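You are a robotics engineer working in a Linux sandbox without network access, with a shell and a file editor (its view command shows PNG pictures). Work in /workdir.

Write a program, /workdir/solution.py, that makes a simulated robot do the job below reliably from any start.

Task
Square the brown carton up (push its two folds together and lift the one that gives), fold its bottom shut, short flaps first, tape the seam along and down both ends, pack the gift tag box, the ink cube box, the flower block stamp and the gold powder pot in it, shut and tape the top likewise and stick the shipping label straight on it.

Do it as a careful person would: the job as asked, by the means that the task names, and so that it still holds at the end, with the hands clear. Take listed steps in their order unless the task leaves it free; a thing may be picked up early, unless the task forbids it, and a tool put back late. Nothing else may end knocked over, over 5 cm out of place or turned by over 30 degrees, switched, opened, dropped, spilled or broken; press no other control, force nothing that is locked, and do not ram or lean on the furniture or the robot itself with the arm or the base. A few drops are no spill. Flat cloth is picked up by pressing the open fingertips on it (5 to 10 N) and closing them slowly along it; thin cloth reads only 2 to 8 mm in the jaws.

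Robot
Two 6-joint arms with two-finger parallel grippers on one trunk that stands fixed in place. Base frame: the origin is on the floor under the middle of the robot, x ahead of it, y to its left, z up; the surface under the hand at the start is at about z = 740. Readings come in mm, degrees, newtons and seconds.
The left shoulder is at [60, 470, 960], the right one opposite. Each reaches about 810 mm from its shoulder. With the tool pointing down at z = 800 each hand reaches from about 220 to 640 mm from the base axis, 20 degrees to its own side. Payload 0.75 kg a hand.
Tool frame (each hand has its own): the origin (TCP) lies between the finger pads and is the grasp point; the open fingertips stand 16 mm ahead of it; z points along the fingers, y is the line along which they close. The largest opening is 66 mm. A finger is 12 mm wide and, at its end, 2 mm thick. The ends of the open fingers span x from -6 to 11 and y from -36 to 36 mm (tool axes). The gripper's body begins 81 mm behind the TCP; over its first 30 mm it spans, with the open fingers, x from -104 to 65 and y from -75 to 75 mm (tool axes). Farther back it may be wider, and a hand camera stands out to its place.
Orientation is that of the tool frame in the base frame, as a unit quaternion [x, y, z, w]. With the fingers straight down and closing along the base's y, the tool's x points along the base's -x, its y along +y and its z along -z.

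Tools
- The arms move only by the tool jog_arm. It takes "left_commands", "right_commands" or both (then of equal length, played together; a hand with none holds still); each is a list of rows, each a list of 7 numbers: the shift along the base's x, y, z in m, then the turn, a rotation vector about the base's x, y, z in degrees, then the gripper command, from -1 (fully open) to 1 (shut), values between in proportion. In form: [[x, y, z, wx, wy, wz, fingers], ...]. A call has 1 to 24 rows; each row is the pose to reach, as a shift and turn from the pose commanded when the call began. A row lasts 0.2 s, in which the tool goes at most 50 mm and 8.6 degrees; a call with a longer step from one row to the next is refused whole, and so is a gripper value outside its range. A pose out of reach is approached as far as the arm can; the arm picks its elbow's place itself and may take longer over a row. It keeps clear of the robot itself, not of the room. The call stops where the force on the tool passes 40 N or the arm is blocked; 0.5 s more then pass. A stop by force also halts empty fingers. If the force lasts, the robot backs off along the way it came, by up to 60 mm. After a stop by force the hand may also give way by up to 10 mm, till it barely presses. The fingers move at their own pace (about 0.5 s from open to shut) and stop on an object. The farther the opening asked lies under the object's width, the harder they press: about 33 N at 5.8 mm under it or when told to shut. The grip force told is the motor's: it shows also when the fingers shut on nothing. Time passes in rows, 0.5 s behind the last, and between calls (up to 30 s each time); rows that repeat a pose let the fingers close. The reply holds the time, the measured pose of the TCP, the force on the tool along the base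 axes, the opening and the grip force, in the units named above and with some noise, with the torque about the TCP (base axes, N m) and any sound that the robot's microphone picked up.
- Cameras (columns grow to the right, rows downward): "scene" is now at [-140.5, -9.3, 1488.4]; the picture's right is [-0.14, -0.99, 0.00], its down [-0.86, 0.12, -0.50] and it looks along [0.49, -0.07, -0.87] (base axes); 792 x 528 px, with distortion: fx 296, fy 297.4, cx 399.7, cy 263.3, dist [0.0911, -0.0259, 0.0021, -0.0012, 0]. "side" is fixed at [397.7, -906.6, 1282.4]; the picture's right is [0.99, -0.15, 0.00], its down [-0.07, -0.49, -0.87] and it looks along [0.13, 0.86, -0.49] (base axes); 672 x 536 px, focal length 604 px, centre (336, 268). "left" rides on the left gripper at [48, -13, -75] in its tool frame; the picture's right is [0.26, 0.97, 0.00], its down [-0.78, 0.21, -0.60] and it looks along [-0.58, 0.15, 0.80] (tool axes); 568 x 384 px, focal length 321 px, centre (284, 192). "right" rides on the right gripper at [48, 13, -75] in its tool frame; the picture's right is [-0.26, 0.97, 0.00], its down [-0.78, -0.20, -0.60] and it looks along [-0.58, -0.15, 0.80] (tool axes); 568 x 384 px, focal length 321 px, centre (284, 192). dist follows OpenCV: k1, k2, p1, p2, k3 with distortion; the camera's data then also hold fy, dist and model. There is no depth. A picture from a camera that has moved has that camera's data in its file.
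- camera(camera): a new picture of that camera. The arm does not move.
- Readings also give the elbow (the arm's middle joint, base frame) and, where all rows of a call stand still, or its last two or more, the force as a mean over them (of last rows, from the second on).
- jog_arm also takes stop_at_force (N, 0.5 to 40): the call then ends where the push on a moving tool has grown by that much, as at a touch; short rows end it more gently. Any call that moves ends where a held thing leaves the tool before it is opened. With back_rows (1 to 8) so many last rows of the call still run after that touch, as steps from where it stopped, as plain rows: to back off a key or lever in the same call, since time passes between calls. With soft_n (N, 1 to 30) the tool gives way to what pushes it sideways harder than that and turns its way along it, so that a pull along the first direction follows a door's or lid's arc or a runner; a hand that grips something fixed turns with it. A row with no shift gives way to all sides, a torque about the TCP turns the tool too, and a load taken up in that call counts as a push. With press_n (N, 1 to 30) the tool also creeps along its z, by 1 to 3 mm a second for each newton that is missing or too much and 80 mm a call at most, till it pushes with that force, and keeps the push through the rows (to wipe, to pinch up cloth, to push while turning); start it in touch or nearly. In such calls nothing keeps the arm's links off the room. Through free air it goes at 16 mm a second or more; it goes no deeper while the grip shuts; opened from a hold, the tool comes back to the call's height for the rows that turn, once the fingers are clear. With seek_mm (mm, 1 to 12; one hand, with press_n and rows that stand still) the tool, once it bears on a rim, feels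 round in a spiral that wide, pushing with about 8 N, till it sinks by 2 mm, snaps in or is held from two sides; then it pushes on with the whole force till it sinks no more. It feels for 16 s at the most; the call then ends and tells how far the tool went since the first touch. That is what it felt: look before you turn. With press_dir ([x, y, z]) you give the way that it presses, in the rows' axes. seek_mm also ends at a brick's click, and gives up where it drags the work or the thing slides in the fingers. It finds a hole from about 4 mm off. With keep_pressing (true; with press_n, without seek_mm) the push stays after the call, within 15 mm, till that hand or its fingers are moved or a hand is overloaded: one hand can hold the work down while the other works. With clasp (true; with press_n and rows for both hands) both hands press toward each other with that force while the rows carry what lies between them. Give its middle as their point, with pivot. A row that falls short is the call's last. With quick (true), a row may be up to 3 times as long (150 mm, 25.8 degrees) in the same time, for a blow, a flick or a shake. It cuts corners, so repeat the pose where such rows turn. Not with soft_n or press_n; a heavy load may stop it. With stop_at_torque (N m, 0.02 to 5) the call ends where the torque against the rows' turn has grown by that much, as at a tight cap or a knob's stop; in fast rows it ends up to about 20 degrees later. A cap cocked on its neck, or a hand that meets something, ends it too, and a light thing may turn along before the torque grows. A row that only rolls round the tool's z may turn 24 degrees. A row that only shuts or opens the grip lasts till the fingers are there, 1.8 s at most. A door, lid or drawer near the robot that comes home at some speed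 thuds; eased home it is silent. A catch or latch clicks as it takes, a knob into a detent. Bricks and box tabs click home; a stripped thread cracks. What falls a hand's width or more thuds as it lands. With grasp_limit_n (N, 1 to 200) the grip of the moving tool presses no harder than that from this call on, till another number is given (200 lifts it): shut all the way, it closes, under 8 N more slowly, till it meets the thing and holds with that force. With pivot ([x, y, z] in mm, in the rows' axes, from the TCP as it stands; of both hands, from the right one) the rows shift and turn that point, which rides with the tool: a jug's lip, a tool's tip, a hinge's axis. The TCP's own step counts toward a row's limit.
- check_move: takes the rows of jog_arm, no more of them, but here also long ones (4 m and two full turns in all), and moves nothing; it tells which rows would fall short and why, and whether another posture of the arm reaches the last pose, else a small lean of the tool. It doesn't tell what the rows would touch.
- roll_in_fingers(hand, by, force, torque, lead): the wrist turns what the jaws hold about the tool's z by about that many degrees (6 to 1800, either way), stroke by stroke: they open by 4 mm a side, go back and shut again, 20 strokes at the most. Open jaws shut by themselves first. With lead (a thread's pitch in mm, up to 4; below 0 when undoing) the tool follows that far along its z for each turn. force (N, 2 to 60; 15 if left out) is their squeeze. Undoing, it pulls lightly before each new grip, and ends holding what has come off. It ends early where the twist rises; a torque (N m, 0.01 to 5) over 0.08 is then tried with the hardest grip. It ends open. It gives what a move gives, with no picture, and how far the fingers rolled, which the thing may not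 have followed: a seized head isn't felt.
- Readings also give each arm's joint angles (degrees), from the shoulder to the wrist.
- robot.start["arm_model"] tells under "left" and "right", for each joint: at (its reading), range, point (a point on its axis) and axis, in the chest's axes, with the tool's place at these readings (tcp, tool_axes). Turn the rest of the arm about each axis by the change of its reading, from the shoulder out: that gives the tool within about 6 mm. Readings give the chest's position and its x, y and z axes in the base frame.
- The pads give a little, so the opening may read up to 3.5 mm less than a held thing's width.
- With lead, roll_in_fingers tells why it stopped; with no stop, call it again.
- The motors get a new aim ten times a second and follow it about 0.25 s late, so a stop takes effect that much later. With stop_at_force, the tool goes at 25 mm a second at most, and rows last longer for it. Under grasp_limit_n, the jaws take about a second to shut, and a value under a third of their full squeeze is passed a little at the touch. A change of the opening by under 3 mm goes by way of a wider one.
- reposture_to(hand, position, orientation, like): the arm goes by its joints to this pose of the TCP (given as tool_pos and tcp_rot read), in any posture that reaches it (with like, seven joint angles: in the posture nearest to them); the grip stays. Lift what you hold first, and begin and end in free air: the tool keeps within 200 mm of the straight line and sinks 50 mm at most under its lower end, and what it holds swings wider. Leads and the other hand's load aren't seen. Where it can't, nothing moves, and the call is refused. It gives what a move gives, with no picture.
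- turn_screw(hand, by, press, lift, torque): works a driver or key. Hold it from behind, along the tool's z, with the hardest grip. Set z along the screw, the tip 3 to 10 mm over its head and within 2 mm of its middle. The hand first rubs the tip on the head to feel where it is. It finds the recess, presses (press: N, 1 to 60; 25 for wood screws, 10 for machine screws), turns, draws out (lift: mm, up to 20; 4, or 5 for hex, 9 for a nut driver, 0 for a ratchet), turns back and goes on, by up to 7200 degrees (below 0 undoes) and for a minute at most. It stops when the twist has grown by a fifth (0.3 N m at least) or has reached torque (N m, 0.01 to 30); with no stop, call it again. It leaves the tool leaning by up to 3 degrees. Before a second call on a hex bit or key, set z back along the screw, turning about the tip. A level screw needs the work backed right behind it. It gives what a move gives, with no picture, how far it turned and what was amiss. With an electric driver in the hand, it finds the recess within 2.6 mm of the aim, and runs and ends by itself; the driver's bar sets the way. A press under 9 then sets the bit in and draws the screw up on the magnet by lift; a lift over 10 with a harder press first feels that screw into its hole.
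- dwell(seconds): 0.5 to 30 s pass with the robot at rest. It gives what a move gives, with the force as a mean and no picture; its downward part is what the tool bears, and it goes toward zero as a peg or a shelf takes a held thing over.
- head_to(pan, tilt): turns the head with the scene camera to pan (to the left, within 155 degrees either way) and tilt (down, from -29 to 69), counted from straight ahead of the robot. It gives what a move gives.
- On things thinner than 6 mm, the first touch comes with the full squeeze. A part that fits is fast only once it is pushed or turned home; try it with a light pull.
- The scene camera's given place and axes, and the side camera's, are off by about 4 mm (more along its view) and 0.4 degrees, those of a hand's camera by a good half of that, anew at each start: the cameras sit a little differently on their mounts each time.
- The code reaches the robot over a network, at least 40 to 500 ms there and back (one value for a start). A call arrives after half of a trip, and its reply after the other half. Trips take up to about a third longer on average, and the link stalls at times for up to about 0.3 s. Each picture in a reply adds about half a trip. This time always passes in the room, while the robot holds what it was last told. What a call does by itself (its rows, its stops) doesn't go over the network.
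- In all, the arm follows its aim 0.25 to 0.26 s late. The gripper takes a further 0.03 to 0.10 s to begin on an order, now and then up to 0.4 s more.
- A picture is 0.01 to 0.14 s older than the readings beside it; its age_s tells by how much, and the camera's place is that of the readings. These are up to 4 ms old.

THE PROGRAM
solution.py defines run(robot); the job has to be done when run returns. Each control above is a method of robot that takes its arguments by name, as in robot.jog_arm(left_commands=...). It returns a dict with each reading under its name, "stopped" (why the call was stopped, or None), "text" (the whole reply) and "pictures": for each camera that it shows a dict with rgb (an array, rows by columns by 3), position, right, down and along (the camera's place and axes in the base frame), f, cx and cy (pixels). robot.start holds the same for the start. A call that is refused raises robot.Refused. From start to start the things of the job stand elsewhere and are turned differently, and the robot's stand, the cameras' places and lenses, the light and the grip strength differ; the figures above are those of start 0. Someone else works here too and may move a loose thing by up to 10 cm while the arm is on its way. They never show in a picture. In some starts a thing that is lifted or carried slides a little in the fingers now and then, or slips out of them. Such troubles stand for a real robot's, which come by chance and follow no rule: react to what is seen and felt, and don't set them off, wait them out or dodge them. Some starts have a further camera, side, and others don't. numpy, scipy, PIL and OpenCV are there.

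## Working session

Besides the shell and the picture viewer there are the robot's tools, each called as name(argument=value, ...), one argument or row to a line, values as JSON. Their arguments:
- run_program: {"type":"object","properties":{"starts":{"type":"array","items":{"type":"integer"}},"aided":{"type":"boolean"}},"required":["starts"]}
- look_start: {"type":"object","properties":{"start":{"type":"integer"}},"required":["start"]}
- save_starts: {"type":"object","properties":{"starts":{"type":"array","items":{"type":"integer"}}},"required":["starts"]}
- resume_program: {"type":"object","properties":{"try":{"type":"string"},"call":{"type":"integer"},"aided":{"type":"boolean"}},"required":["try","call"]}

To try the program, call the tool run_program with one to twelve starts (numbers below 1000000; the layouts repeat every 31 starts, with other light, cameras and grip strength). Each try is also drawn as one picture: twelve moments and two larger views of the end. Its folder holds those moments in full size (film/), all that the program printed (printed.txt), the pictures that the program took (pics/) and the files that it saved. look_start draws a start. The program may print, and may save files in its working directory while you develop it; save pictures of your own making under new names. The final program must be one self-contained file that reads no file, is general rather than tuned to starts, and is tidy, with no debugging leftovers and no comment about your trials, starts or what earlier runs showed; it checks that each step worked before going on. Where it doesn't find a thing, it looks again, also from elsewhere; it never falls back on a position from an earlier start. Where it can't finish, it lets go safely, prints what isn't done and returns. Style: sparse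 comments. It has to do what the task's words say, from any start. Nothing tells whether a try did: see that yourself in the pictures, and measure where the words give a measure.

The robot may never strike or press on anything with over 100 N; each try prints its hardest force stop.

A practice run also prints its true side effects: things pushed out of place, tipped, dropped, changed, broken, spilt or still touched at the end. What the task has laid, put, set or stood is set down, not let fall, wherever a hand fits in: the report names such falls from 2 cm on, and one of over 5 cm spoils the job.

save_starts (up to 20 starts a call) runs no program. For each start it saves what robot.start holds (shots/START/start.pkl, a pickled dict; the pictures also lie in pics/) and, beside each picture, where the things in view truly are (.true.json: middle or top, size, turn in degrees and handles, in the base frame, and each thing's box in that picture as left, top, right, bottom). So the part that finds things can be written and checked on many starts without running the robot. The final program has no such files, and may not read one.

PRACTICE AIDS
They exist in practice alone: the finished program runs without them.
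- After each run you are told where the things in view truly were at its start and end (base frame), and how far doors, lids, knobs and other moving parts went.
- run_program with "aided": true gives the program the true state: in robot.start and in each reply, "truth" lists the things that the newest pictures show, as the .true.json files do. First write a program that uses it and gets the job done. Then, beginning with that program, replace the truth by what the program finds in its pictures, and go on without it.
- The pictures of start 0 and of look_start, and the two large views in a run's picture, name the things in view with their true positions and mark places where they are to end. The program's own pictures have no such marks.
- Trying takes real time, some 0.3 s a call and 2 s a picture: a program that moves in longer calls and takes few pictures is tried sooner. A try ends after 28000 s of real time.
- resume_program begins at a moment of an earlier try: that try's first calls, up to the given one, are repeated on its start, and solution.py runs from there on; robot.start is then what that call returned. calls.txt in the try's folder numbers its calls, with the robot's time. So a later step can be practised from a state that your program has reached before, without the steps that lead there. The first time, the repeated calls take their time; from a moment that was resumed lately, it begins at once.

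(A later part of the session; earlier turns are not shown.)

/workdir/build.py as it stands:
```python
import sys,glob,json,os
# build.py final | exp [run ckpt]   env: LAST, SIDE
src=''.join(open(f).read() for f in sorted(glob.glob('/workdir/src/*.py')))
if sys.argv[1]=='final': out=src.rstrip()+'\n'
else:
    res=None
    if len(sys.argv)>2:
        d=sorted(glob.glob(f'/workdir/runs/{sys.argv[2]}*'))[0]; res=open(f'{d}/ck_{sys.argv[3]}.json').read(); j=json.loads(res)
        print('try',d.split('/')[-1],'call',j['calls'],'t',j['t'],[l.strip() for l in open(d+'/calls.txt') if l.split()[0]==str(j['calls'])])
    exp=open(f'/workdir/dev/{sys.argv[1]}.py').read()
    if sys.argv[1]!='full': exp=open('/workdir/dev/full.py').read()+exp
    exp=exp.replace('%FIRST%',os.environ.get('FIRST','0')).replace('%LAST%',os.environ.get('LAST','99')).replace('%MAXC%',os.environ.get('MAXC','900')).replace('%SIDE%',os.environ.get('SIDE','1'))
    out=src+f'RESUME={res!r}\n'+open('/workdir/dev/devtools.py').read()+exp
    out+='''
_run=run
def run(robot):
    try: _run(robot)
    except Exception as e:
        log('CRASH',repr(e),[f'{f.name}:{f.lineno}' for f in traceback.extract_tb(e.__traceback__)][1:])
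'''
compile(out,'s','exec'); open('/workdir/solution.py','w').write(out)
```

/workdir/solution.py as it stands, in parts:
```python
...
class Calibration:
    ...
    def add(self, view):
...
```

```bash
cd /workdir; cut -c1-200 runs/081_start220/log.txt | head -30; python3 build.py final; awk 'length>120{print FILENAME": "FNR}' solution.py; wc -l solution.py; cat > dev/lint.py <<'E'
import ast,re,collections
s=open('/workdir/solution.py').read(); t=ast.parse(s)
words=collections.Counter(re.findall(r'[A-Za-z_]\w*',s))
defs=set()
for n in ast.walk(t):
    if isinstance(n,(ast.FunctionDef,ast.ClassDef)): defs.add(n.name)
    if isinstance(n,ast.Name) and isinstance(n.ctx,ast.Store): defs.add(n.id)
    if isinstance(n,ast.Attribute) and isinstance(n.ctx,ast.Store): defs.add(n.attr)
    if isinstance(n,ast.alias): defs.add((n.asname or n.name))
print('once:',[d for d in defs if words[d]<2])
for f in ast.walk(t):
    if isinstance(f,ast.FunctionDef):
        st={n.id for n in ast.walk(f) if isinstance(n,ast.Name) and isinstance(n.ctx,ast.Store)}|{a.arg for a in f.args.args}
        ld={n.id for n in ast.walk(f) if isinstance(n,ast.Name) and isinstance(n.ctx,ast.Load)}
        u=st-ld-{'_','self'}
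        if u: print(f.name,u)
import builtins
ld={n.id for n in ast.walk(t) if isinstance(n,ast.Name) and isinstance(n.ctx,ast.Load)}
args={a.arg for n in ast.walk(t) if isinstance(n,ast.arguments) for a in n.args+n.kwonlyargs+[x for x in (n.vararg,n.kwarg) if x]}
print('undefined:',ld-defs-args-set(dir(builtins))-{n.name for n in ast.walk(t) if isinstance(n,ast.ExceptHandler)})
print('attrs never read:',{n.attr for n in ast.walk(t) if isinstance(n,ast.Attribute) and isinstance(n.ctx,ast.Store)}-{n.attr for n in ast.walk(t) if isinstance(n,ast.Attribute) and isinstance(n.ctx,ast.Load)})
E
python3 dev/lint.py; grep -n "#" solution.py | cut -c1-150; grep -n "open(\|print(\|time\.\|truth" solution.py
```

```text
[485 1100s] choose to take the tape gun 0.3
[491 1112s] <genexpr>:1502 tape gun True [ 449.3 -264.7] 18 d0 true None
[503 1132s] DONE 11 put the gun back real 1826
[503 1132s] choose to move the carton 0.8
[508 1146s] carry:2223 q0.55 n157 d1 box [483. -32.] y-39 s0 [90, 90, 90, 90]
[515 1158s] shift:2242 q0.43 n148 d7 box [346.  75.] y-80 s0 [90, 90, 90, 90]
[515 1158s] DONE 12 bring the carton to the label real 1878
[520 1168s] <genexpr>:1502 shipping label True [ 369.9 -412.5] 21 d1 true None
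[531 1195s] DONE 13 peel the label off real 1944
[534 1200s] stick_label:2502 q0.49 n148 d4 box [346.  71.] y-80 s0 [90, 90, 90, 90]
[559 1240s] stick_label:2520 q0.45 n157 d6 box [347.  65.] y-80 s0 [90, 90, 90, 90]
[560 1240s] DONE 14 stick it on real 2040
2635 solution.py
once: ['__call__', '__add__', '__sub__', '__matmul__', '__getitem__']
undefined: set()
attrs never read: set()
30:# ---------------------------------------------------------------- geometry
150:# ---------------------------------------------------------------- arms
445:# ---------------------------------------------------------------- pictures
533:# ---------------------------------------------------------------- calibration on the cutting mat
757:# ---------------------------------------------------------------- keeping clear
949:# ---------------------------------------------------------------- choosing among ways
1017:# ---------------------------------------------------------------- fitting wire models to pictures
1174:# ---------------------------------------------------------------- the carton's shape
1252:# ---------------------------------------------------------------- the other things
1438:# ---------------------------------------------------------------- finding things
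1551:# ---------------------------------------------------------------- squaring the carton
1749:# ---------------------------------------------------------------- folding the flaps
1955:# ---------------------------------------------------------------- taping
1958:# The roller's way: place along the seam, height over the top, the gun's slope, push along the seam and push up.
2184:# ---------------------------------------------------------------- carrying the carton between the hands
2274:# ---------------------------------------------------------------- packing
2276:# x, y and yaw in the carton; the hand's best pitch, by how much less it still clears the rim, and its offset.
2432:# ---------------------------------------------------------------- the label
2525:# ---------------------------------------------------------------- the job
2632:                print(f"Not done, because {trouble}:", ", ".join(name for name, _ in STEPS[i:]))
2634:            print(f"Not done, because {trouble}: {name}")
```

```bash
cd /workdir && cat src/g_square.py src/h_close.py
```

```text
# ---------------------------------------------------------------- squaring the carton

LYING = Pose((0, 0, WIDTH + CARD), rx(90))
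ON_FLAPS, ON_END = TABLE + 46 + FLAP, TABLE + 47
BOX_HALF = (LENGTH + CARD, WIDTH + CARD)
LEFT, RIGHT, FRONT, BACK = (-1, 0), (1, 0), (0, -1), (0, 1)
GAPING, EASED, OVERBENT = 8, 13, 138


def pin(deep, y, z):
    """The left hand's tips on the lowest flap, in the flat carton's frame."""
    return tip_at((55, y, z), aim(66, 42, 90)) if deep else tip_at((28, y, z), aim(75, 50, 90))


def on_fold(deep, angle, off=0.0):
    """The right hand against the fold that rises; one open finger gets under it while it lies flat."""
    if not deep:
        return tip_at((105 + 147 * cos(angle) + off, -85, 3 + 150 * sin(angle)),
                      aim(180, np.interp(angle, (10, 45), (75, 62)), 90), -1)
    yaw, pitch = np.interp(angle, (45, OVERBENT), (180, 152)), np.interp(angle, (20, 90, OVERBENT), (66, 45, 33))
    fold = vec(108 + off, -25, 0) + ry(-angle) @ EX * 150
    return tip_at(fold - ry(-max(angle, pitch)) @ EX * np.interp(angle, (45, OVERBENT), (13, 62)), aim(yaw, pitch, 90))


def pinning(F, deep):
    return [F @ pin(deep, y, z) for y, z in ((-138, 50), (-138, 8), (-102 if deep else -112, 5))]


def lifting(F, angle):
    deep = angle > GAPING
    angles = np.linspace(angle, OVERBENT, 8) if deep else np.linspace(0, 45, 8)
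    start = F @ on_fold(deep, angles[0], 14)
    return [start + EZ * 50, start] + [F @ on_fold(deep, a) for a in angles]


def raising(lying, upright, side, swerve=0):
    """The left hand's poses for gripping the upper long flap and standing the carton on its top flaps.

    The carton swerves on its way so that the wrist stays bent."""
    grip = Pose((-5, WIDTH + CARD / 2, 108), frame((1, 0, -1), (0, side, 0)))
    poses = [(lying @ grip).ahead(-60)]
    for t, z in ((0, 0), (0, 25), (0.25, 55), (0.5, 62), (0.75, 48), (1, 22), (1, 1)):
        pose = lying.towards(upright, t) + EZ * z
        poses.append((pose @ grip).turned(rz(swerve * sin(180 * t)), pose(grip.p)))
    return poses


def squaring_ease(rig, F):
    feet = footprints(rig)
    leaning = feet + np.outer(np.minimum(2 * (feet[:, 2] - TABLE), 106), F.R[:, 0])
    yield (floor_gap(leaning, F, (105, 121)) + 45) / 50
    yield (rig.mat.local(F(28, -140, 0))[0] + MAT[0] + 30) / 15
    for deep in (True, False):
        yield ease(rig, "left", pinning(F, deep), clear=8)
        yield ease(rig, "right", lifting(F, EASED * deep), clear=12, width=0 if deep else 66)
    yield max(ease(rig, "left", raising(F @ LYING, F @ LYING, side)[:3]) for side in (1, -1))


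def slide(rig, flat):
    """Both hands press on the flat carton and slide it to where it can be squared."""
    feet = footprints(rig)

    def rate(F):
        yield (floor_gap(feet, F @ Flat.MIDDLE, Flat.HALF) + 5) / 20
        yield from squaring_ease(rig, F)

    sites = spots(485, rig.mat.p[1] + 100, TABLE, (-90, -98, -82, -106, -74), 96, 12)
    goal = choose(sites, rate, "to square the carton")
    start, end = flat.pose @ Flat.MIDDLE, goal @ Flat.MIDDLE
    count = int(max(np.divide(start.apart(end), (30, 10)))) + 1
    shifts = [vec(x, y, 0) for x in range(-60, 61, 10) for y in range(-60, 61, 10)]
    path = [start]
    for t in np.arange(1, count) / count:
        direct = start.towards(end, t)
        merits = [min(floor_gap(feet, direct + d, Flat.HALF), 12) - 0.15 * np.linalg.norm(d) for d in shifts]
        path.append(direct + shifts[np.argmax(merits)])
    path = (path + [end])[:7]
    across = start.towards(path[-1], 0.5).R.T @ EY
    levels = [start + EZ * 55] + path + [path[-1] + EZ * 55]
    ways = {}
    for h in HANDS:
        options = [[tip_at(pose(-SIDE[h] * across * radius + EZ * 9), aim(SIDE[h] * yaw, pitch)) for pose in levels]
                   for radius in (135, 105, 75) for yaw in (50, 75, 25) for pitch in (70, 62, 80, 54)]
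        ways[h] = choose(options, lambda poses: [ease(rig, h, poses)], "to slide the carton")
        travel(rig, h, *ways[h], grip=SHUT)
    if still_there(rig, flat):
        rig.move({h: ways[h][1] + EZ * 12 for h in HANDS})
        rig.move(*[{h: (ways[h][i], None, -EZ * 6) for h in HANDS} for i in range(1, len(levels) - 1)], speed=9)
        rig.move({h: ways[h][-2] + EZ * 4 for h in HANDS}, {h: ways[h][-1] for h in HANDS}, speed=15)
        flat.pose = path[-1] @ Flat.MIDDLE.inv()
    park(rig, *HANDS)


def still_there(rig, flat):
    """A carton that the hands hide twice running, and that lay still in between, is taken to be there."""
    before, views = flat.pose, [rig.look(name) for name in ("scene", *HANDS)]
    if flat.find(views) or flat.find(views[:1]):
        return before.apart(flat.pose)[0] < 15
    earlier, flat.hidden_at = flat.hidden_at, before
    return earlier is not None and before.apart(earlier)[0] < 8


def ease_creases(rig, flat, wedge):
    """Pins the lowest flap's rim, pushes the folds together and lifts the one that gives, half way.

    The carton then gapes enough for the tips to get inside."""
    F = flat.pose
    rig.move({"left": F @ pin(False, -140, 8), "right": F @ on_fold(False, 0, 14)}, speed=15)
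    rig.go("left", F @ pin(False, -140, -1), push=-EZ * 5, speed=3)
    floor = rig["left"].tip[2] - TABLE
    rig.go("left", F @ pin(False, -135, floor + wedge), speed=3)
    rig.settle(*HANDS, within=0.8)
    rig.go("left", F @ pin(False, -112, floor + wedge), speed=6)
    rig.go("left", F @ pin(False, -112, floor + 2.5), push=-EZ * 12, speed=4)
    rig.go("right", F @ on_fold(False, 0), push=-F.R[:, 0] * 6, speed=4)
    rig.go("right", *[F @ on_fold(False, a) for a in (10, 20, 30, 45)], push=-F.R[:, 0] * 6, speed=8)
    away = [F @ on_fold(False, *p) for p in ((25, -2), (EASED, 4), (EASED, 20))]
    rig.go("right", *away, away[-1] + EZ * 50, speed=12)
    rig.go("left", F @ pin(False, -125, 10), F @ pin(False, -145, 50))
    flat.angle = EASED


def lift_fold(rig, flat):
    """Pins the lowest flap and holds the fold so far past upright that the carton springs back square."""
    F, start = flat.pose, max(EASED, flat.angle - 3)
    rig.move({"left": F @ pin(True, -135, 12), "right": F @ on_fold(True, start, 14)}, speed=15)
    rig.settle(*HANDS, within=1.5)
    rig.go("left", F @ pin(True, -102, 11), speed=10)
    rig.go("left", F @ pin(True, -102, 5), push=-EZ * 12, speed=4)
    rig.go("right", F @ on_fold(True, start), push=-F.R[:, 0] * 6, speed=4)
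    rig.move(*[{"right": (F @ on_fold(True, a), None, F.R @ vec(-5 - a / 60, 0, 7 * min(cos(a), 0)))}
               for a in np.linspace(start, OVERBENT, 10)[1:]], speed=10)
    rig.call("dwell", seconds=10)
    back = [F @ on_fold(True, *p) for p in ((120, 0), (100, 0), (85, 10), (70, 20))]
    rig.go("right", *back, back[-1] + EZ * 50, speed=15)
    rig.go("left", F @ pin(True, -102, 11), F @ pin(True, -140, 12), F @ pin(True, -150, 60), speed=12)
    flat.angle = 80
    park(rig, *HANDS)
    views = [rig.look("scene")]
    fits = [Carton(F @ LYING + F.R[:, 0] * WIDTH * sin(a), a).fit(views, 35, 12, 0) for a in range(-4, 33, 4)]
    box, quality, _ = max(fits, key=lambda fit: fit[1])
    if quality < 0.42:
        flat.angle = 45
    elif box.shear > 14:
        flat.pose, flat.angle = box.pose @ LYING.inv() - box.pose.R[:, 0] * WIDTH * sin(box.shear), 90 - box.shear
    else:
        rig.things["carton"] = box


def square_carton(rig):
    flat, enough = rig.things["carton"], 0.45
    for wedge in (6, 6, 7.5, 4.5) * 3:
        deep = flat.angle > GAPING
        if flat.angle < 22 and min(squaring_ease(rig, flat.pose)) < enough:
            slide(rig, flat)
            enough *= 0.6
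        else:
            travel(rig, "left", *pinning(flat.pose, deep), grip=SHUT)
            travel(rig, "right", *lifting(flat.pose, flat.angle), grip=SHUT if deep else OPEN)
            if flat.angle > 55 or still_there(rig, flat):
                lift_fold(rig, flat) if deep else ease_creases(rig, flat, wedge)
        if rig.things["carton"] is not flat:
            return
        if flat.angle < 55:
            seek(rig, "left", flat, rig.mat.p, 0)
    raise Failed("the carton did not open")


def stand_up(rig):
    """Stands the carton up with its bottom on top."""
    box, feet, arm = rig.things["carton"], footprints(rig), rig["left"]
    if box.pose.R[2, 2] > 0.9:
        return

    def rate(option):
        U, *style = option
        yield (floor_gap(feet, U, BOX_HALF) - 10) / 30
        yield (95 - overhang(rig, U, BOX_HALF)) / 50
        yield ease(rig, "left", raising(box.pose, U, *style))
        yield from closing_ease(rig, U, 0)

    options = list(itertools.product(spots(440, 60, ON_FLAPS, (-90, -80, -100), 100), (1, -1), (-20, -35, 20)))
    U, *style = choose(options, rate, "to stand the carton up")
    travel(rig, "left", *raising(box.pose, U, *style), grip=OPEN)
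    poses = raising(track(rig).pose, U, *style)
    rig.go("left", *poses[:2], speed=15)
    rig.jaws("left", SHUT)
    require(arm.width > 1, "the carton's flap was not gripped")
    arm.load, arm.pinching, box.expected = (0.1, EZ * 80), True, [Carton(U)]
    rig.go("left", *poses[2:-1], speed=20)
    rig.go("left", poses[-1], speed=6)
    arm.release()
    box.pose, box.expected = U, ()
    rig.jaws("left", OPEN)
    rig.go("left", arm.target.ahead(-60))
    track(rig, 12, 35)


# ---------------------------------------------------------------- folding the flaps

SHORT_WAY = ((-75, 75), (-52, 62), (-30, 54), (0, 56), (25, 58), (50, 55), (80, 48), (102, 44), (122, 43))


def on_short(hand, yaw, angle, r):
    """A hand's tips on the outside of the short flap at its own end, in the carton's frame."""
    return tip_at(Carton.hinge((SIDE[hand], 0), angle)(r, 0, 8), aim(yaw, max(30, angle - 72)))


def bending(U, hand, yaw, start):
    """From before a short flap that stands at start until it is bent in past level."""
    poses = [U @ on_short(hand, yaw, *p) for p in SHORT_WAY if p[0] > start - 31]
    return [poses[0].ahead(-20)] + poses


def over_shorts(pitch, x, z):
    """The open left hand between the long flaps, with a finger for each short one."""
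    return tip_at((x, 0, z), aim(90, pitch))


def edge_grip(n, slant, angle):
    """A pinch on a long flap's side edge: the back one's by the right hand, the front one's by the left."""
    hinge, inward = Carton.hinge(n, angle), -n[1] * EX
    z = inward * cos(slant) - hinge.R[:, 0] * sin(slant)
    return Pose(hinge(52, 0, CARD / 2) - inward * 90, frame(z, np.cross(hinge.R[:, 0], inward)))


def over_seam(z, y=0.0):
    """The open left hand with a finger for each long flap."""
    return tip_at((-45, y, z), aim(0, 45))


def folding(U, n, slant, start, end):
    return [U @ edge_grip(n, slant, a) for a in np.linspace(start, end, int(abs(end - start) / 16) + 2)]


def dragging(start, end, slant, angle):
    return [start.towards(end, t) @ edge_grip(FRONT, slant, angle) + EZ * 5 for t in np.linspace(0, 1, 6)]


def approach(poses):
    return [poses[0].ahead(-45)] + poses


def bending_yaw(rig, U, hand, start):
    yaws = (8, -4, -16) if hand == "left" else (175, 187, 199)
    return easiest(rig, hand, lambda yaw: bending(U, hand, yaw, start), yaws)


def holding_pitch(rig, U, front):
    return easiest(rig, "left", lambda pitch: [U @ over_shorts(pitch, *p) for p in ((-28, 132), (-22, 75), (0, 37))],
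                   (90, 80, 70) if front < -30 else (90, 82))


def folding_slant(rig, U, n, start):
    return easiest(rig, HANDS[n == BACK], lambda slant: approach(folding(U, n, slant, start, 72)), (20, 5, -8))


def dragging_slant(rig, start, end, angle):
    return easiest(rig, "left", lambda slant: approach(dragging(start, end, slant, angle)), (20, 5, -8))


def closing_ease(rig, U, start):
    over_handle = rig.things["tape gun"].pose(rectangle(55, 77, 0)[:, 0] - EX * 15)
    yield (floor_gap(over_handle, U, BOX_HALF) + 5) / 15
    for hand, n in (("right", BACK), ("left", FRONT)):
        yield folding_slant(rig, U, n, start)[0] / 0.7
        yield bending_yaw(rig, U, hand, start)[0] / 0.7
    yield holding_pitch(rig, U, start)[0] / 0.7
    yield ease(rig, "left", [U @ over_seam(125, -20), U @ over_seam(53)])


def pinch_flap(rig, n, slant, *further):
    """Takes a long flap by its side edge; further are the hand's later poses. Returns the flap's angle."""
    box, hand = rig.things["carton"], HANDS[n == BACK]
    besides = [0, -16, 16, 0, 0]
    for _ in range(5):
        grip, wide = box.pose @ edge_grip(n, slant, box.flaps[n, 1]), opening(54 if box.flaps[n, 1] < 20 else 40)
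        travel(rig, hand, *approach([grip]), *further, grip=wide, margin=15)
        seen = track(rig, 15).pose @ edge_grip(n, slant, box.flaps[n, 1])
        if grip.apart(seen)[0] < 20:
            angle = box.flaps[n, 1] + besides.pop(0)
            grip = box.pose @ edge_grip(n, slant, angle)
            rig.go(hand, grip.ahead(-35), grip, speed=12)
            rig.jaws(hand, SHUT)
            if rig[hand].width > 1:
                rig[hand].pinching = True
                return angle
            rig.go(hand, grip.ahead(-45), speed=12)
    raise Failed("a long flap could not be pinched")


def let_go_of_flap(rig, hand):
    require(rig[hand].width > 1, "a long flap slipped out")
    rig.jaws(hand, opening(16))
    rig.go(hand, rig[hand].target.ahead(-55), speed=12)
    rig[hand].release()


def drag(rig, site):
    """The left hand drags the carton by its front flap."""
    box = rig.things["carton"]
    _, slant = dragging_slant(rig, box.pose, site, box.flaps[FRONT, 1])
    angle = pinch_flap(rig, FRONT, slant, *dragging(box.pose, site, slant, box.flaps[FRONT, 1]))
    rig.go("left", *dragging(box.pose, site, slant, angle), site @ edge_grip(FRONT, slant, angle), speed=12)
    box.pose = site
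    let_go_of_flap(rig, "left")


def make_room_to_fold(rig):
    box, feet = rig.things["carton"], footprints(rig)
    start = min(box.flaps[FRONT, 1], box.flaps[BACK, 1])

    def rate(U):
        yield floor_gap(feet, U, BOX_HALF) / 25
        yield (100 - overhang(rig, U, BOX_HALF)) / 50
        yield dragging_slant(rig, box.pose, U, box.flaps[FRONT, 1])[0] / 0.7
        yield from closing_ease(rig, U, start)

    if min(closing_ease(rig, box.pose, start)) < 0.1:
        drag(rig, choose(spots(415, 30, box.pose.p[2], (-100, -90, -110), 80), rate, "to fold the flaps"))
        track(rig, 15)


def fold_short_flaps(rig):
    """Both hands bend the short flaps in past level. Ends with the open left hand holding both down."""
    box = rig.things["carton"]
    start = min(box.flaps[LEFT, 1], box.flaps[RIGHT, 1], 50) - 9
    yaws = {h: bending_yaw(rig, box.pose, h, start)[1] for h in HANDS}
    for h in HANDS:
        travel(rig, h, *bending(box.pose, h, yaws[h], start), grip=SHUT, margin=15)
    U = track(rig, 15).pose
    *way, bent = [dict(zip(HANDS, pair)) for pair in zip(*[bending(U, h, yaws[h], start)[1:] for h in HANDS])]
    rig.move(*way, speed=10)
    rig.move({h: (bent[h], None, -EZ * 5) for h in HANDS}, speed=6, spin=4)
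    rig.call("dwell", seconds=10)
    rig.move(way[-1], speed=8)
    box.shear, box.locked = 0, True
    eased = {h: U @ on_short(h, yaws[h], 60, 49) for h in HANDS}
    rig.go("left", eased["left"], eased["left"].ahead(-60), speed=15)
    box.flaps[LEFT, 1], box.flaps[RIGHT, 1] = 60, 93
    _, pitch = holding_pitch(rig, U, box.flaps[FRONT, 1])

    def down(*way, speed):
        rig.go("left", *[box.pose @ over_shorts(pitch, *p) for p in way], speed=speed)

    travel(rig, "left", U @ over_shorts(pitch, -28, 132), U @ over_shorts(pitch, 0, 37), grip=OPEN, margin=12)
    track(rig, 15)
    down((-28, 120), speed=25)
    rig.settle("left", within=1)
    down((-28, 100), (-22, 75), (-10, 54), speed=8)
    box.flaps[LEFT, 1] = 85
    track(rig)
    down((0, 50), speed=5)
    rig.settle("left", within=1.5)
    down((0, 37), speed=5)
    rig.go("right", eased["right"], eased["right"].ahead(-80), speed=15)
    box.flaps[LEFT, 1] = box.flaps[RIGHT, 1] = 93


def fold_long_flaps(rig):
    """The back flap takes the short ones over from the left hand. Ends with that hand pressing all four shut."""
    box, right = rig.things["carton"], rig["right"]
    back, front = (folding_slant(rig, box.pose, n, box.flaps[n, 1])[1] for n in (BACK, FRONT))
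    angle = pinch_flap(rig, BACK, back, *folding(box.pose, BACK, back, box.flaps[BACK, 1], 70))
    U = box.pose
    rig.go("right", *folding(U, BACK, back, angle, 42), speed=8, push=-EZ * 3)
    require(right.pose.apart(right.target)[0] < 12, "a short flap is in the back flap's way")
    box.flaps[BACK, 1] = 42
    rig.go("left", rig["left"].target + U.R @ vec(0, -8, 35), speed=12)
    later = folding(U, FRONT, front, box.flaps[FRONT, 1], 72)
    travel(rig, "left", *approach(later), grip=opening(54), margin=15)
    rig.go("right", *folding(U, BACK, back, 42, 70), speed=8, push=-EZ * 4)
    box.flaps[BACK, 1], box.flaps[LEFT, 1], box.flaps[RIGHT, 1] = 70, 90, 90

    angle = pinch_flap(rig, FRONT, front, *later)
    U = box.pose
    rig.go("left", *folding(U, FRONT, front, angle, 72), speed=8, push=-EZ * 3)
    rig.call("dwell", seconds=6)
    rig.go("left", *folding(U, FRONT, front, 72, 42), speed=8)
    let_go_of_flap(rig, "left")
    box.flaps[FRONT, 1] = 30
    travel(rig, "left", U @ over_seam(128, -24), U @ over_seam(53), grip=OPEN, margin=15)
    U = track(rig, 15).pose
    rig.go("left", U @ over_seam(118, -24))
    rig.go("left", *[U @ over_seam(*p) for p in ((98, -16), (85, -4), (70, 3))], speed=8, push=-EZ * 5)
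    let_go_of_flap(rig, "right")
    press_shut(rig, U)


def press_shut(rig, U):
    rig.go("left", U @ over_seam(53), speed=8, push=-EZ * 20)
    require(U.local(rig["left"].tip)[2] < 64, "the flaps do not lie flat")
    rig.things["carton"].set_shut()
    return track(rig).pose


def fold_flaps(rig):
    flaps = rig.things["carton"].flaps
    if flaps[BACK, 1] < 32 or flaps[FRONT, 1] < 22:
        make_room_to_fold(rig)
        fold_short_flaps(rig)
        fold_long_flaps(rig)
```

```bash
cd /workdir && python3 build.py final && cp solution.py dev/final_082.py && cp -r src dev/src_082 && md5sum solution.py
```

```text
a20e99378c15800e77dba3f69bbbd960  solution.py
```

run_program(
  starts=[224,225,226,227,228,229,230,231,232,233,234,235],
)

```text
start 224: the program ran to its end; ended at 1194 s after 526 calls; force stops 0; side effects: none; picture: runs/082_start224/film.png
truly, at the start (base frame, mm): brown carton middle [496.0, 80.0, 742.0], turned -108.0 degrees; gift tag box middle [589.0, 339.0, 763.0], turned -96.0 degrees; brown carton inside top [459.0, 93.0, 818.0], turned -108.0 degrees; ink cube box middle [520.0, 346.0, 761.0], turned -96.0 degrees; flower block stamp middle [663.0, 332.0, 761.0], turned -96.0 degrees; gold powder pot middle [734.0, 324.0, 768.0], turned -96.0 degrees; shipping label middle [491.0, -455.0, 815.0], turned -89.0 degrees; brown carton back bottom flap middle [369.0, -36.0, 751.0], turned to 0.0 degrees (shut 90.0, open 0.0); brown carton right bottom flap middle [364.0, -65.0, 744.0], turned to -0.0 degrees (shut 90.0, open 0.0); brown carton back wall middle [449.0, -62.0, 751.0], turned to 178.0 degrees (shut 90.0, open 0.0); brown carton right wall middle [439.0, -91.0, 744.0], turned to 2.0 degrees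 (shut 90.0, open 0.0); brown carton front bottom flap middle [417.0, 107.0, 742.0], turned to 0.0 degrees (shut 90.0, open 0.0); brown carton back top flap middle [529.0, -89.0, 751.0], turned to 0.0 degrees (shut 90.0, open 0.0); brown carton left bottom flap middle [430.0, 134.0, 748.0], turned to 0.0 degrees (shut 90.0, open 0.0); brown carton left wall middle [506.0, 109.0, 748.0], turned to 2.0 degrees (shut 90.0, open 0.0); brown carton front top flap middle [576.0, 54.0, 742.0], turned to 0.0 degrees (shut 90.0, open 0.0)
truly, at the end (base frame, mm): brown carton middle [500.0, 38.0, 787.0], turned -69.0 degrees; gift tag box middle [423.0, 69.0, 762.0], turned -68.0 degrees; brown carton inside top [428.0, 11.0, 748.0], turned -69.0 degrees; ink cube box middle [425.0, -42.0, 760.0], turned -68.0 degrees; flower block stamp middle [479.0, -13.0, 761.0], turned 20.0 degrees; gold powder pot middle [365.0, 37.0, 768.0], turned 103.0 degrees; shipping label middle [403.0, 3.0, 835.0], turned 20.0 degrees; label feeder middle [517.0, -455.0, 777.0], turned -89.0 degrees; teal tape gun middle [473.0, -276.0, 769.0], turned 6.0 degrees
truly, parts that move: brown carton back bottom flap turns from 90 (shut) to 0 (open) degrees: 0 at the start, -1.6 to 90.3 on the way, 90 at the end; brown carton right bottom flap turns from 90 (shut) to 0 (open) degrees: -0 at the start, -0.4 to 118.9 on the way, 89.7 at the end; brown carton back wall turns from 90 (shut) to 0 (open) degrees: 178 at the start, 45 to 178 on the way, 90.6 at the end; brown carton right wall turns from 90 (shut) to 0 (open) degrees: 2 at the start, 2 to 135 on the way, 89.4 at the end; brown carton front bottom flap turns from 90 (shut) to 0 (open) degrees: 0 at the start, -0.4 to 90.3 on the way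, 90 at the end; brown carton back top flap turns from 90 (shut) to 0 (open) degrees: 0 at the start, -99.2 to 90.3 on the way, 90.3 at the end; brown carton left bottom flap turns from 90 (shut) to 0 (open) degrees: 0 at the start, -0.3 to 123.4 on the way, 89.7 at the end; brown carton left wall turns from 90 (shut) to 0 (open) degrees: 2 at the start, 2 to 135 on the way, 89.4 at the end

start 225: the program ran to its end; ended at 1046 s after 433 calls; force stops 0; side effects: none; picture: runs/082_start225/film.png
truly, at the start (base frame, mm): brown carton middle [437.0, 188.0, 742.0], turned -83.0 degrees; gift tag box middle [641.0, 462.0, 763.0], turned 100.0 degrees; brown carton inside top [398.0, 183.0, 818.0], turned -83.0 degrees; ink cube box middle [710.0, 473.0, 761.0], turned 100.0 degrees; flower block stamp middle [568.0, 449.0, 761.0], turned 100.0 degrees; gold powder pot middle [497.0, 437.0, 768.0], turned 100.0 degrees; shipping label middle [420.0, -302.0, 815.0], turned -112.0 degrees; brown carton back bottom flap middle [372.0, 29.0, 751.0], turned to 0.0 degrees (shut 90.0, open 0.0); brown carton back wall middle [455.0, 39.0, 751.0], turned to 178.0 degrees (shut 90.0, open 0.0); teal tape gun middle [433.0, -136.0, 769.0], turned -4.0 degrees; brown carton front bottom flap middle [354.0, 178.0, 742.0], turned to 0.0 degrees (shut 90.0, open 0.0); brown carton left bottom flap middle [354.0, 208.0, 748.0], turned to 0.0 degrees (shut 90.0, open 0.0); brown carton left wall middle [434.0, 218.0, 748.0], turned to 2.0 degrees (shut 90.0, open 0.0); order board middle [604.0, 455.0, 744.0], turned 100.0 degrees; brown carton back top flap middle [538.0, 49.0, 751.0], turned to 0.0 degrees (shut 90.0, open 0.0); brown carton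 right top flap middle [538.0, 19.0, 744.0], turned to -0.0 degrees (shut 90.0, open 0.0)
truly, at the end (base frame, mm): brown carton middle [445.0, 47.0, 787.0], turned -103.0 degrees; gift tag box middle [718.0, 476.0, 763.0], turned 99.0 degrees; brown carton inside top [370.0, 64.0, 748.0], turned -103.0 degrees; ink cube box middle [785.0, 485.0, 753.0], turned 100.0 degrees; flower block stamp middle [402.0, 16.0, 761.0], turned -18.0 degrees; gold powder pot middle [340.0, 119.0, 768.0], turned -89.0 degrees; shipping label middle [420.0, -302.0, 815.0], turned -112.0 degrees; label feeder middle [444.0, -312.0, 777.0], turned -112.0 degrees; brown carton left top flap middle [400.0, 197.0, 852.0], turned to -52.5 degrees (shut 90.0, open 0.0); order board middle [605.0, 455.0, 744.0], turned 100.0 degrees; brown carton left wall middle [394.0, 168.0, 787.0], turned to 89.6 degrees (shut 90.0, open 0.0)
truly, parts that move: brown carton back bottom flap turns from 90 (shut) to 0 (open) degrees: 0 at the start, -4.2 to 90.3 on the way, 90 at the end; brown carton back wall turns from 90 (shut) to 0 (open) degrees: 178 at the start, 45 to 178 on the way, 90.4 at the end; brown carton front bottom flap turns from 90 (shut) to 0 (open) degrees: 0 at the start, -1.5 to 90.3 on the way, 90.1 at the end; brown carton left bottom flap turns from 90 (shut) to 0 (open) degrees: 0 at the start, -0.4 to 119.5 on the way, 89.8 at the end; brown carton left wall turns from 90 (shut) to 0 (open) degrees: 2 at the start, 2 to 92 on the way, 89.6 at the end; brown carton back top flap turns from 90 (shut) to 0 (open) degrees: 0 at the start, -100.4 to 1.5 on the way, -50.9 at the end; brown carton right top flap turns from 90 (shut) to 0 (open) degrees: -0 at the start, -105.1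 to -0 on the way, -53.1 at the end; brown carton left top flap turns from 90 (shut) to 0 (open) degrees: 0 at the start, -104.4 to 0 on the way, -52.5 at the end
Not done, because there is no room to grip the gift tag box: pack the goods, fold the top, tape the top, put the gun back, bring the carton to the label, peel the label off, stick it on

start 226: the program ran to its end; ended at 1200 s after 520 calls; force stops 0; side effects: none; picture: runs/082_start226/film.png
truly, at the start (base frame, mm): brown carton middle [408.0, 120.0, 742.0], turned -74.0 degrees; gift tag box middle [561.0, 342.0, 763.0], turned -79.0 degrees; brown carton inside top [369.0, 109.0, 818.0], turned -74.0 degrees; ink cube box middle [493.0, 329.0, 761.0], turned -79.0 degrees; flower block stamp middle [634.0, 357.0, 761.0], turned -79.0 degrees; gold powder pot middle [705.0, 371.0, 768.0], turned -79.0 degrees; shipping label middle [446.0, -406.0, 815.0], turned -84.0 degrees; brown carton back bottom flap middle [367.0, -47.0, 751.0], turned to 0.0 degrees (shut 90.0, open 0.0); brown carton right bottom flap middle [379.0, -75.0, 744.0], turned to -0.0 degrees (shut 90.0, open 0.0); brown carton left top flap middle [476.0, 170.0, 748.0], turned to 0.0 degrees (shut 90.0, open 0.0); brown carton left wall middle [399.0, 149.0, 748.0], turned to 2.0 degrees (shut 90.0, open 0.0); brown carton front bottom flap middle [327.0, 97.0, 742.0], turned to 0.0 degrees (shut 90.0, open 0.0); order board middle [599.0, 350.0, 744.0], turned -79.0 degrees; brown carton left bottom flap middle [322.0, 127.0, 748.0], turned to 0.0 degrees (shut 90.0, open 0.0); brown carton back wall middle [448.0, -25.0, 751.0], turned to 178.0 degrees (shut 90.0, open 0.0); brown carton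 right wall middle [456.0, -54.0, 744.0], turned to 2.0 degrees (shut 90.0, open 0.0)
truly, at the end (base frame, mm): gift tag box middle [430.0, 69.0, 762.0], turned -69.0 degrees; brown carton inside top [431.0, 11.0, 748.0], turned -70.0 degrees; ink cube box middle [428.0, -43.0, 760.0], turned -70.0 degrees; flower block stamp middle [484.0, -11.0, 761.0], turned 21.0 degrees; gold powder pot middle [372.0, 39.0, 768.0], turned 138.0 degrees; shipping label middle [401.0, 2.0, 835.0], turned 21.0 degrees; label feeder middle [472.0, -403.0, 777.0], turned -84.0 degrees; teal tape gun middle [467.0, -229.0, 769.0], turned -2.0 degrees; purple napkin middle [670.0, -535.0, 766.0], its own corners [[572.0, -467.0, 747.0], [628.0, -554.0, 793.0], [742.0, -592.0, 769.0], [725.0, -467.0, 754.0]], 29% lying open; order board middle [599.0, 352.0, 744.0], turned -79.0 degrees
truly, parts that move: brown carton back bottom flap turns from 90 (shut) to 0 (open) degrees: 0 at the start, -3.2 to 90.3 on the way, 90 at the end; brown carton right bottom flap turns from 90 (shut) to 0 (open) degrees: -0 at the start, -0.1 to 119 on the way, 89.7 at the end; brown carton left top flap turns from 90 (shut) to 0 (open) degrees: 0 at the start, -105.5 to 115 on the way, 89.9 at the end; brown carton left wall turns from 90 (shut) to 0 (open) degrees: 2 at the start, 2 to 92 on the way, 89.7 at the end; brown carton front bottom flap turns from 90 (shut) to 0 (open) degrees: 0 at the start, -1.6 to 90.3 on the way, 90 at the end; brown carton left bottom flap turns from 90 (shut) to 0 (open) degrees: 0 at the start, -0.5 to 122.7 on the way, 89.7 at the end; brown carton back wall turns from 90 (shut) to 0 (open) degrees: 178 at the start, 45 to 178 on the way, 90.3 at the end;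 brown carton right wall turns from 90 (shut) to 0 (open) degrees: 2 at the start, 2 to 135 on the way, 89.7 at the end

start 227: the program ran to its end; ended at 1315 s after 582 calls; force stops 0; side effects: none; picture: runs/082_start227/film.png
truly, at the start (base frame, mm): brown carton middle [371.0, 89.0, 742.0], turned -85.0 degrees; gift tag box middle [451.0, 381.0, 763.0], turned 76.0 degrees; brown carton inside top [332.0, 86.0, 818.0], turned -85.0 degrees; ink cube box middle [519.0, 364.0, 761.0], turned 76.0 degrees; flower block stamp middle [379.0, 398.0, 761.0], turned 76.0 degrees; gold powder pot middle [310.0, 416.0, 768.0], turned 76.0 degrees; shipping label middle [363.0, -406.0, 815.0], turned -99.0 degrees; brown carton back wall middle [385.0, -60.0, 751.0], turned to 178.0 degrees (shut 90.0, open 0.0); brown carton back bottom flap middle [302.0, -68.0, 751.0], turned to 0.0 degrees (shut 90.0, open 0.0); brown carton front bottom flap middle [288.0, 81.0, 742.0], turned to 0.0 degrees (shut 90.0, open 0.0); brown carton left wall middle [368.0, 119.0, 748.0], turned to 2.0 degrees (shut 90.0, open 0.0); brown carton back top flap middle [469.0, -52.0, 751.0], turned to 0.0 degrees (shut 90.0, open 0.0); brown carton left bottom flap middle [289.0, 112.0, 748.0], turned to 0.0 degrees (shut 90.0, open 0.0); brown carton front top flap middle [454.0, 97.0, 742.0], turned to 0.0 degrees (shut 90.0, open 0.0); brown carton left top flap middle [448.0, 127.0, 748.0], turned to 0.0 degrees (shut 90.0, open 0.0); order board middle [414.0, 390.0, 744.0], turned 76.0 degrees
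truly, at the end (base frame, mm): brown carton middle [496.0, 33.0, 787.0], turned -71.0 degrees; gift tag box middle [421.0, 69.0, 762.0], turned -70.0 degrees; brown carton inside top [424.0, 8.0, 748.0], turned -71.0 degrees; ink cube box middle [420.0, -44.0, 760.0], turned -70.0 degrees; flower block stamp middle [478.0, -17.0, 761.0], turned -160.0 degrees; gold powder pot middle [369.0, 36.0, 768.0], turned -66.0 degrees; shipping label middle [363.0, -406.0, 815.0], turned -99.0 degrees; label feeder middle [388.0, -410.0, 777.0], turned -99.0 degrees; order board middle [414.0, 390.0, 744.0], turned 76.0 degrees; purple napkin middle [620.0, -535.0, 766.0], its own corners [[522.0, -467.0, 747.0], [578.0, -554.0, 793.0], [692.0, -592.0, 769.0], [675.0, -467.0, 754.0]], 29% lying open; teal napkin middle [622.0, 554.0, 764.0], its own corners [[545.0, 623.0, 744.0], [537.0, 500.0, 769.0], [699.0, 497.0, 753.0], [710.0, 623.0, 773.0]], 31% lying open; teal tape gun middle [426.0, -209.0, 769.0], turned -9.0 degrees
truly, parts that move: brown carton back wall turns from 90 (shut) to 0 (open) degrees: 178 at the start, 45 to 178 on the way, 90.6 at the end; brown carton back bottom flap turns from 90 (shut) to 0 (open) degrees: 0 at the start, -1.6 to 90.3 on the way, 90 at the end; brown carton front bottom flap turns from 90 (shut) to 0 (open) degrees: 0 at the start, -0.1 to 90.3 on the way, 90 at the end; brown carton left wall turns from 90 (shut) to 0 (open) degrees: 2 at the start, 2 to 135 on the way, 89.4 at the end; brown carton back top flap turns from 90 (shut) to 0 (open) degrees: 0 at the start, -100.5 to 90.3 on the way, 90.1 at the end; brown carton left bottom flap turns from 90 (shut) to 0 (open) degrees: 0 at the start, -0.4 to 120.9 on the way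, 89.7 at the end; brown carton front top flap turns from 90 (shut) to 0 (open) degrees: 0 at the start, -92.4 to 90.3 on the way, 90.3 at the end; brown carton left top flap turns from 90 (shut) to 0 (open) degrees: 0 at the start, -103.2 to 115.5 on the way, 89.9 at the end
Not done, because the shipping label did not stay where it was: peel the label off, stick it on

start 228: the program ran to its end; ended at 1186 s after 504 calls; force stops 0; side effects: none; picture: runs/082_start228/film.png
truly, at the start (base frame, mm): brown carton middle [452.0, 138.0, 742.0], turned -91.0 degrees; gift tag box middle [537.0, 376.0, 763.0], turned -96.0 degrees; brown carton inside top [413.0, 139.0, 818.0], turned -91.0 degrees; ink cube box middle [467.0, 384.0, 761.0], turned -96.0 degrees; flower block stamp middle [610.0, 368.0, 761.0], turned -96.0 degrees; gold powder pot middle [682.0, 361.0, 768.0], turned -96.0 degrees; shipping label middle [455.0, -386.0, 815.0], turned -98.0 degrees; brown carton back bottom flap middle [365.0, -10.0, 751.0], turned to 0.0 degrees (shut 90.0, open 0.0); brown carton right bottom flap middle [369.0, -40.0, 744.0], turned to -0.0 degrees (shut 90.0, open 0.0); brown carton front bottom flap middle [369.0, 140.0, 742.0], turned to 0.0 degrees (shut 90.0, open 0.0); brown carton back wall middle [449.0, -12.0, 751.0], turned to 178.0 degrees (shut 90.0, open 0.0); brown carton right wall middle [449.0, -42.0, 744.0], turned to 2.0 degrees (shut 90.0, open 0.0); brown carton left bottom flap middle [373.0, 170.0, 748.0], turned to 0.0 degrees (shut 90.0, open 0.0); brown carton left wall middle [453.0, 168.0, 748.0], turned to 2.0 degrees (shut 90.0, open 0.0); brown carton back top flap middle [533.0, -14.0, 751.0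], turned to 0.0 degrees (shut 90.0, open 0.0); brown carton front top flap middle [536.0, 136.0, 742.0], turned to 0.0 degrees (shut 90.0, open 0.0)
truly, at the end (base frame, mm): brown carton middle [498.0, 35.0, 787.0], turned -70.0 degrees; gift tag box middle [423.0, 67.0, 762.0], turned -68.0 degrees; brown carton inside top [426.0, 8.0, 748.0], turned -70.0 degrees; ink cube box middle [424.0, -46.0, 760.0], turned -69.0 degrees; flower block stamp middle [479.0, -15.0, 761.0], turned 23.0 degrees; gold powder pot middle [369.0, 37.0, 768.0], turned 148.0 degrees; shipping label middle [400.0, -4.0, 835.0], turned 21.0 degrees; label feeder middle [481.0, -389.0, 777.0], turned -98.0 degrees; order board middle [574.0, 372.0, 744.0], turned -96.0 degrees; teal tape gun middle [454.0, -226.0, 769.0], turned -5.0 degrees
truly, parts that move: brown carton back bottom flap turns from 90 (shut) to 0 (open) degrees: 0 at the start, -2.1 to 90.3 on the way, 90 at the end; brown carton right bottom flap turns from 90 (shut) to 0 (open) degrees: -0 at the start, -0.1 to 122.5 on the way, 89.7 at the end; brown carton front bottom flap turns from 90 (shut) to 0 (open) degrees: 0 at the start, -2.1 to 90.3 on the way, 90 at the end; brown carton back wall turns from 90 (shut) to 0 (open) degrees: 178 at the start, 45 to 178 on the way, 90.6 at the end; brown carton right wall turns from 90 (shut) to 0 (open) degrees: 2 at the start, 2 to 135 on the way, 89.4 at the end; brown carton left bottom flap turns from 90 (shut) to 0 (open) degrees: 0 at the start, -0.2 to 119.5 on the way, 89.7 at the end; brown carton left wall turns from 90 (shut) to 0 (open) degrees: 2 at the start, 2 to 135 on the way, 89.4 at the end; brown carton back top flap turns from 90 (shut) to 0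 (open) degrees: 0 at the start, -100.7 to 90.3 on the way, 90.2 at the end

start 229: the program ran to its end; ended at 1160 s after 511 calls; force stops 0; side effects: none; picture: runs/082_start229/film.png
truly, at the start (base frame, mm): gift tag box middle [504.0, 379.0, 763.0], turned -106.0 degrees; brown carton inside top [314.0, 142.0, 818.0], turned -103.0 degrees; ink cube box middle [437.0, 398.0, 761.0], turned -106.0 degrees; flower block stamp middle [575.0, 358.0, 761.0], turned -106.0 degrees; gold powder pot middle [644.0, 339.0, 768.0], turned -106.0 degrees; shipping label middle [361.0, -404.0, 815.0], turned -87.0 degrees; brown carton back wall middle [318.0, -13.0, 751.0], turned to 178.0 degrees (shut 90.0, open 0.0); brown carton back top flap middle [399.0, -32.0, 751.0], turned to 0.0 degrees (shut 90.0, open 0.0); brown carton right wall middle [311.0, -42.0, 744.0], turned to 2.0 degrees (shut 90.0, open 0.0); brown carton right top flap middle [389.0, -61.0, 744.0], turned to -0.0 degrees (shut 90.0, open 0.0); brown carton back bottom flap middle [236.0, 7.0, 751.0], turned to 0.0 degrees (shut 90.0, open 0.0); brown carton right bottom flap middle [233.0, -23.0, 744.0], turned to -0.0 degrees (shut 90.0, open 0.0); brown carton front top flap middle [434.0, 113.0, 742.0], turned to 0.0 degrees (shut 90.0, open 0.0); brown carton left wall middle [360.0, 162.0, 748.0], turned to 2.0 degrees (shut 90.0, open 0.0); brown carton left top flap middle [437.0, 144.0, 748.0], turned to 0.0 degrees (shut 90.0, open 0.0); teal tape gun middle [416.0, -223.0, 769.0], turned -1.0 degrees
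truly, at the end (base frame, mm): gift tag box middle [436.0, 69.0, 762.0], turned 100.0 degrees; brown carton inside top [427.0, 10.0, 748.0], turned -80.0 degrees; ink cube box middle [416.0, -38.0, 760.0], turned 101.0 degrees; flower block stamp middle [477.0, -25.0, 761.0], turned -170.0 degrees; gold powder pot middle [375.0, 47.0, 768.0], turned 89.0 degrees; shipping label middle [398.0, 8.0, 835.0], turned 10.0 degrees; label feeder middle [387.0, -402.0, 777.0], turned -87.0 degrees; order board middle [541.0, 370.0, 744.0], turned -106.0 degrees; purple napkin middle [620.0, -535.0, 766.0], its own corners [[522.0, -467.0, 747.0], [578.0, -554.0, 793.0], [692.0, -592.0, 769.0], [675.0, -467.0, 754.0]], 29% lying open; teal napkin middle [622.0, 554.0, 764.0], its own corners [[545.0, 623.0, 744.0], [537.0, 500.0, 769.0], [699.0, 497.0, 753.0], [710.0, 623.0, 773.0]], 31% lying open; teal tape gun middle [429.0, -225.0, 769.0], turned -4.0 degrees
truly, parts that move: brown carton back wall turns from 90 (shut) to 0 (open) degrees: 178 at the start, 45 to 178 on the way, 90.5 at the end; brown carton back top flap turns from 90 (shut) to 0 (open) degrees: 0 at the start, -98.5 to 90.3 on the way, 90.2 at the end; brown carton right wall turns from 90 (shut) to 0 (open) degrees: 2 at the start, 2 to 135 on the way, 89.5 at the end; brown carton right top flap turns from 90 (shut) to 0 (open) degrees: -0 at the start, -105.4 to 121.6 on the way, 89.9 at the end; brown carton back bottom flap turns from 90 (shut) to 0 (open) degrees: 0 at the start, -2.3 to 90.3 on the way, 90 at the end; brown carton right bottom flap turns from 90 (shut) to 0 (open) degrees: -0 at the start, -0.7 to 120.5 on the way, 89.7 at the end; brown carton front top flap turns from 90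 (shut) to 0 (open) degrees: 0 at the start, -92.4 to 90.3 on the way, 90.2 at the end; brown carton left wall turns from 90 (shut) to 0 (open) degrees: 2 at the start, 2 to 91.7 on the way, 89.5 at the end

start 230: the program ran to its end; ended at 1278 s after 542 calls; force stops 0; side effects: none; picture: runs/082_start230/film.png
truly, at the start (base frame, mm): brown carton middle [451.0, 120.0, 742.0], turned -88.0 degrees; gift tag box middle [428.0, 372.0, 763.0], turned -111.0 degrees; brown carton inside top [412.0, 118.0, 818.0], turned -88.0 degrees; ink cube box middle [362.0, 397.0, 761.0], turned -111.0 degrees; flower block stamp middle [497.0, 345.0, 761.0], turned -111.0 degrees; gold powder pot middle [564.0, 319.0, 768.0], turned -111.0 degrees; shipping label middle [443.0, -380.0, 815.0], turned -95.0 degrees; brown carton back bottom flap middle [373.0, -33.0, 751.0], turned to 0.0 degrees (shut 90.0, open 0.0); brown carton right bottom flap middle [378.0, -63.0, 744.0], turned to -0.0 degrees (shut 90.0, open 0.0); brown carton back wall middle [457.0, -30.0, 751.0], turned to 178.0 degrees (shut 90.0, open 0.0); brown carton right wall middle [458.0, -60.0, 744.0], turned to 2.0 degrees (shut 90.0, open 0.0); brown carton front bottom flap middle [368.0, 117.0, 742.0], turned to 0.0 degrees (shut 90.0, open 0.0); brown carton left bottom flap middle [370.0, 147.0, 748.0], turned to 0.0 degrees (shut 90.0, open 0.0); brown carton back top flap middle [541.0, -27.0, 751.0], turned to 0.0 degrees (shut 90.0, open 0.0); brown carton left wall middle [450.0, 150.0, 748.0], turned to 2.0 degrees (shut 90.0, open 0.0); teal tape gun middle [421.0, -220.0, 769.0], turned -2.0 degrees
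truly, at the end (base frame, mm): gift tag box middle [427.0, 67.0, 762.0], turned 111.0 degrees; brown carton inside top [431.0, 9.0, 748.0], turned -70.0 degrees; ink cube box middle [425.0, -47.0, 760.0], turned 111.0 degrees; flower block stamp middle [484.0, -15.0, 761.0], turned -162.0 degrees; gold powder pot middle [373.0, 36.0, 768.0], turned 100.0 degrees; shipping label middle [399.0, 0.0, 835.0], turned 20.0 degrees; label feeder middle [469.0, -382.0, 777.0], turned -95.0 degrees; order board middle [462.0, 363.0, 744.0], turned -109.0 degrees; teal tape gun middle [436.0, -227.0, 769.0], turned 0.0 degrees
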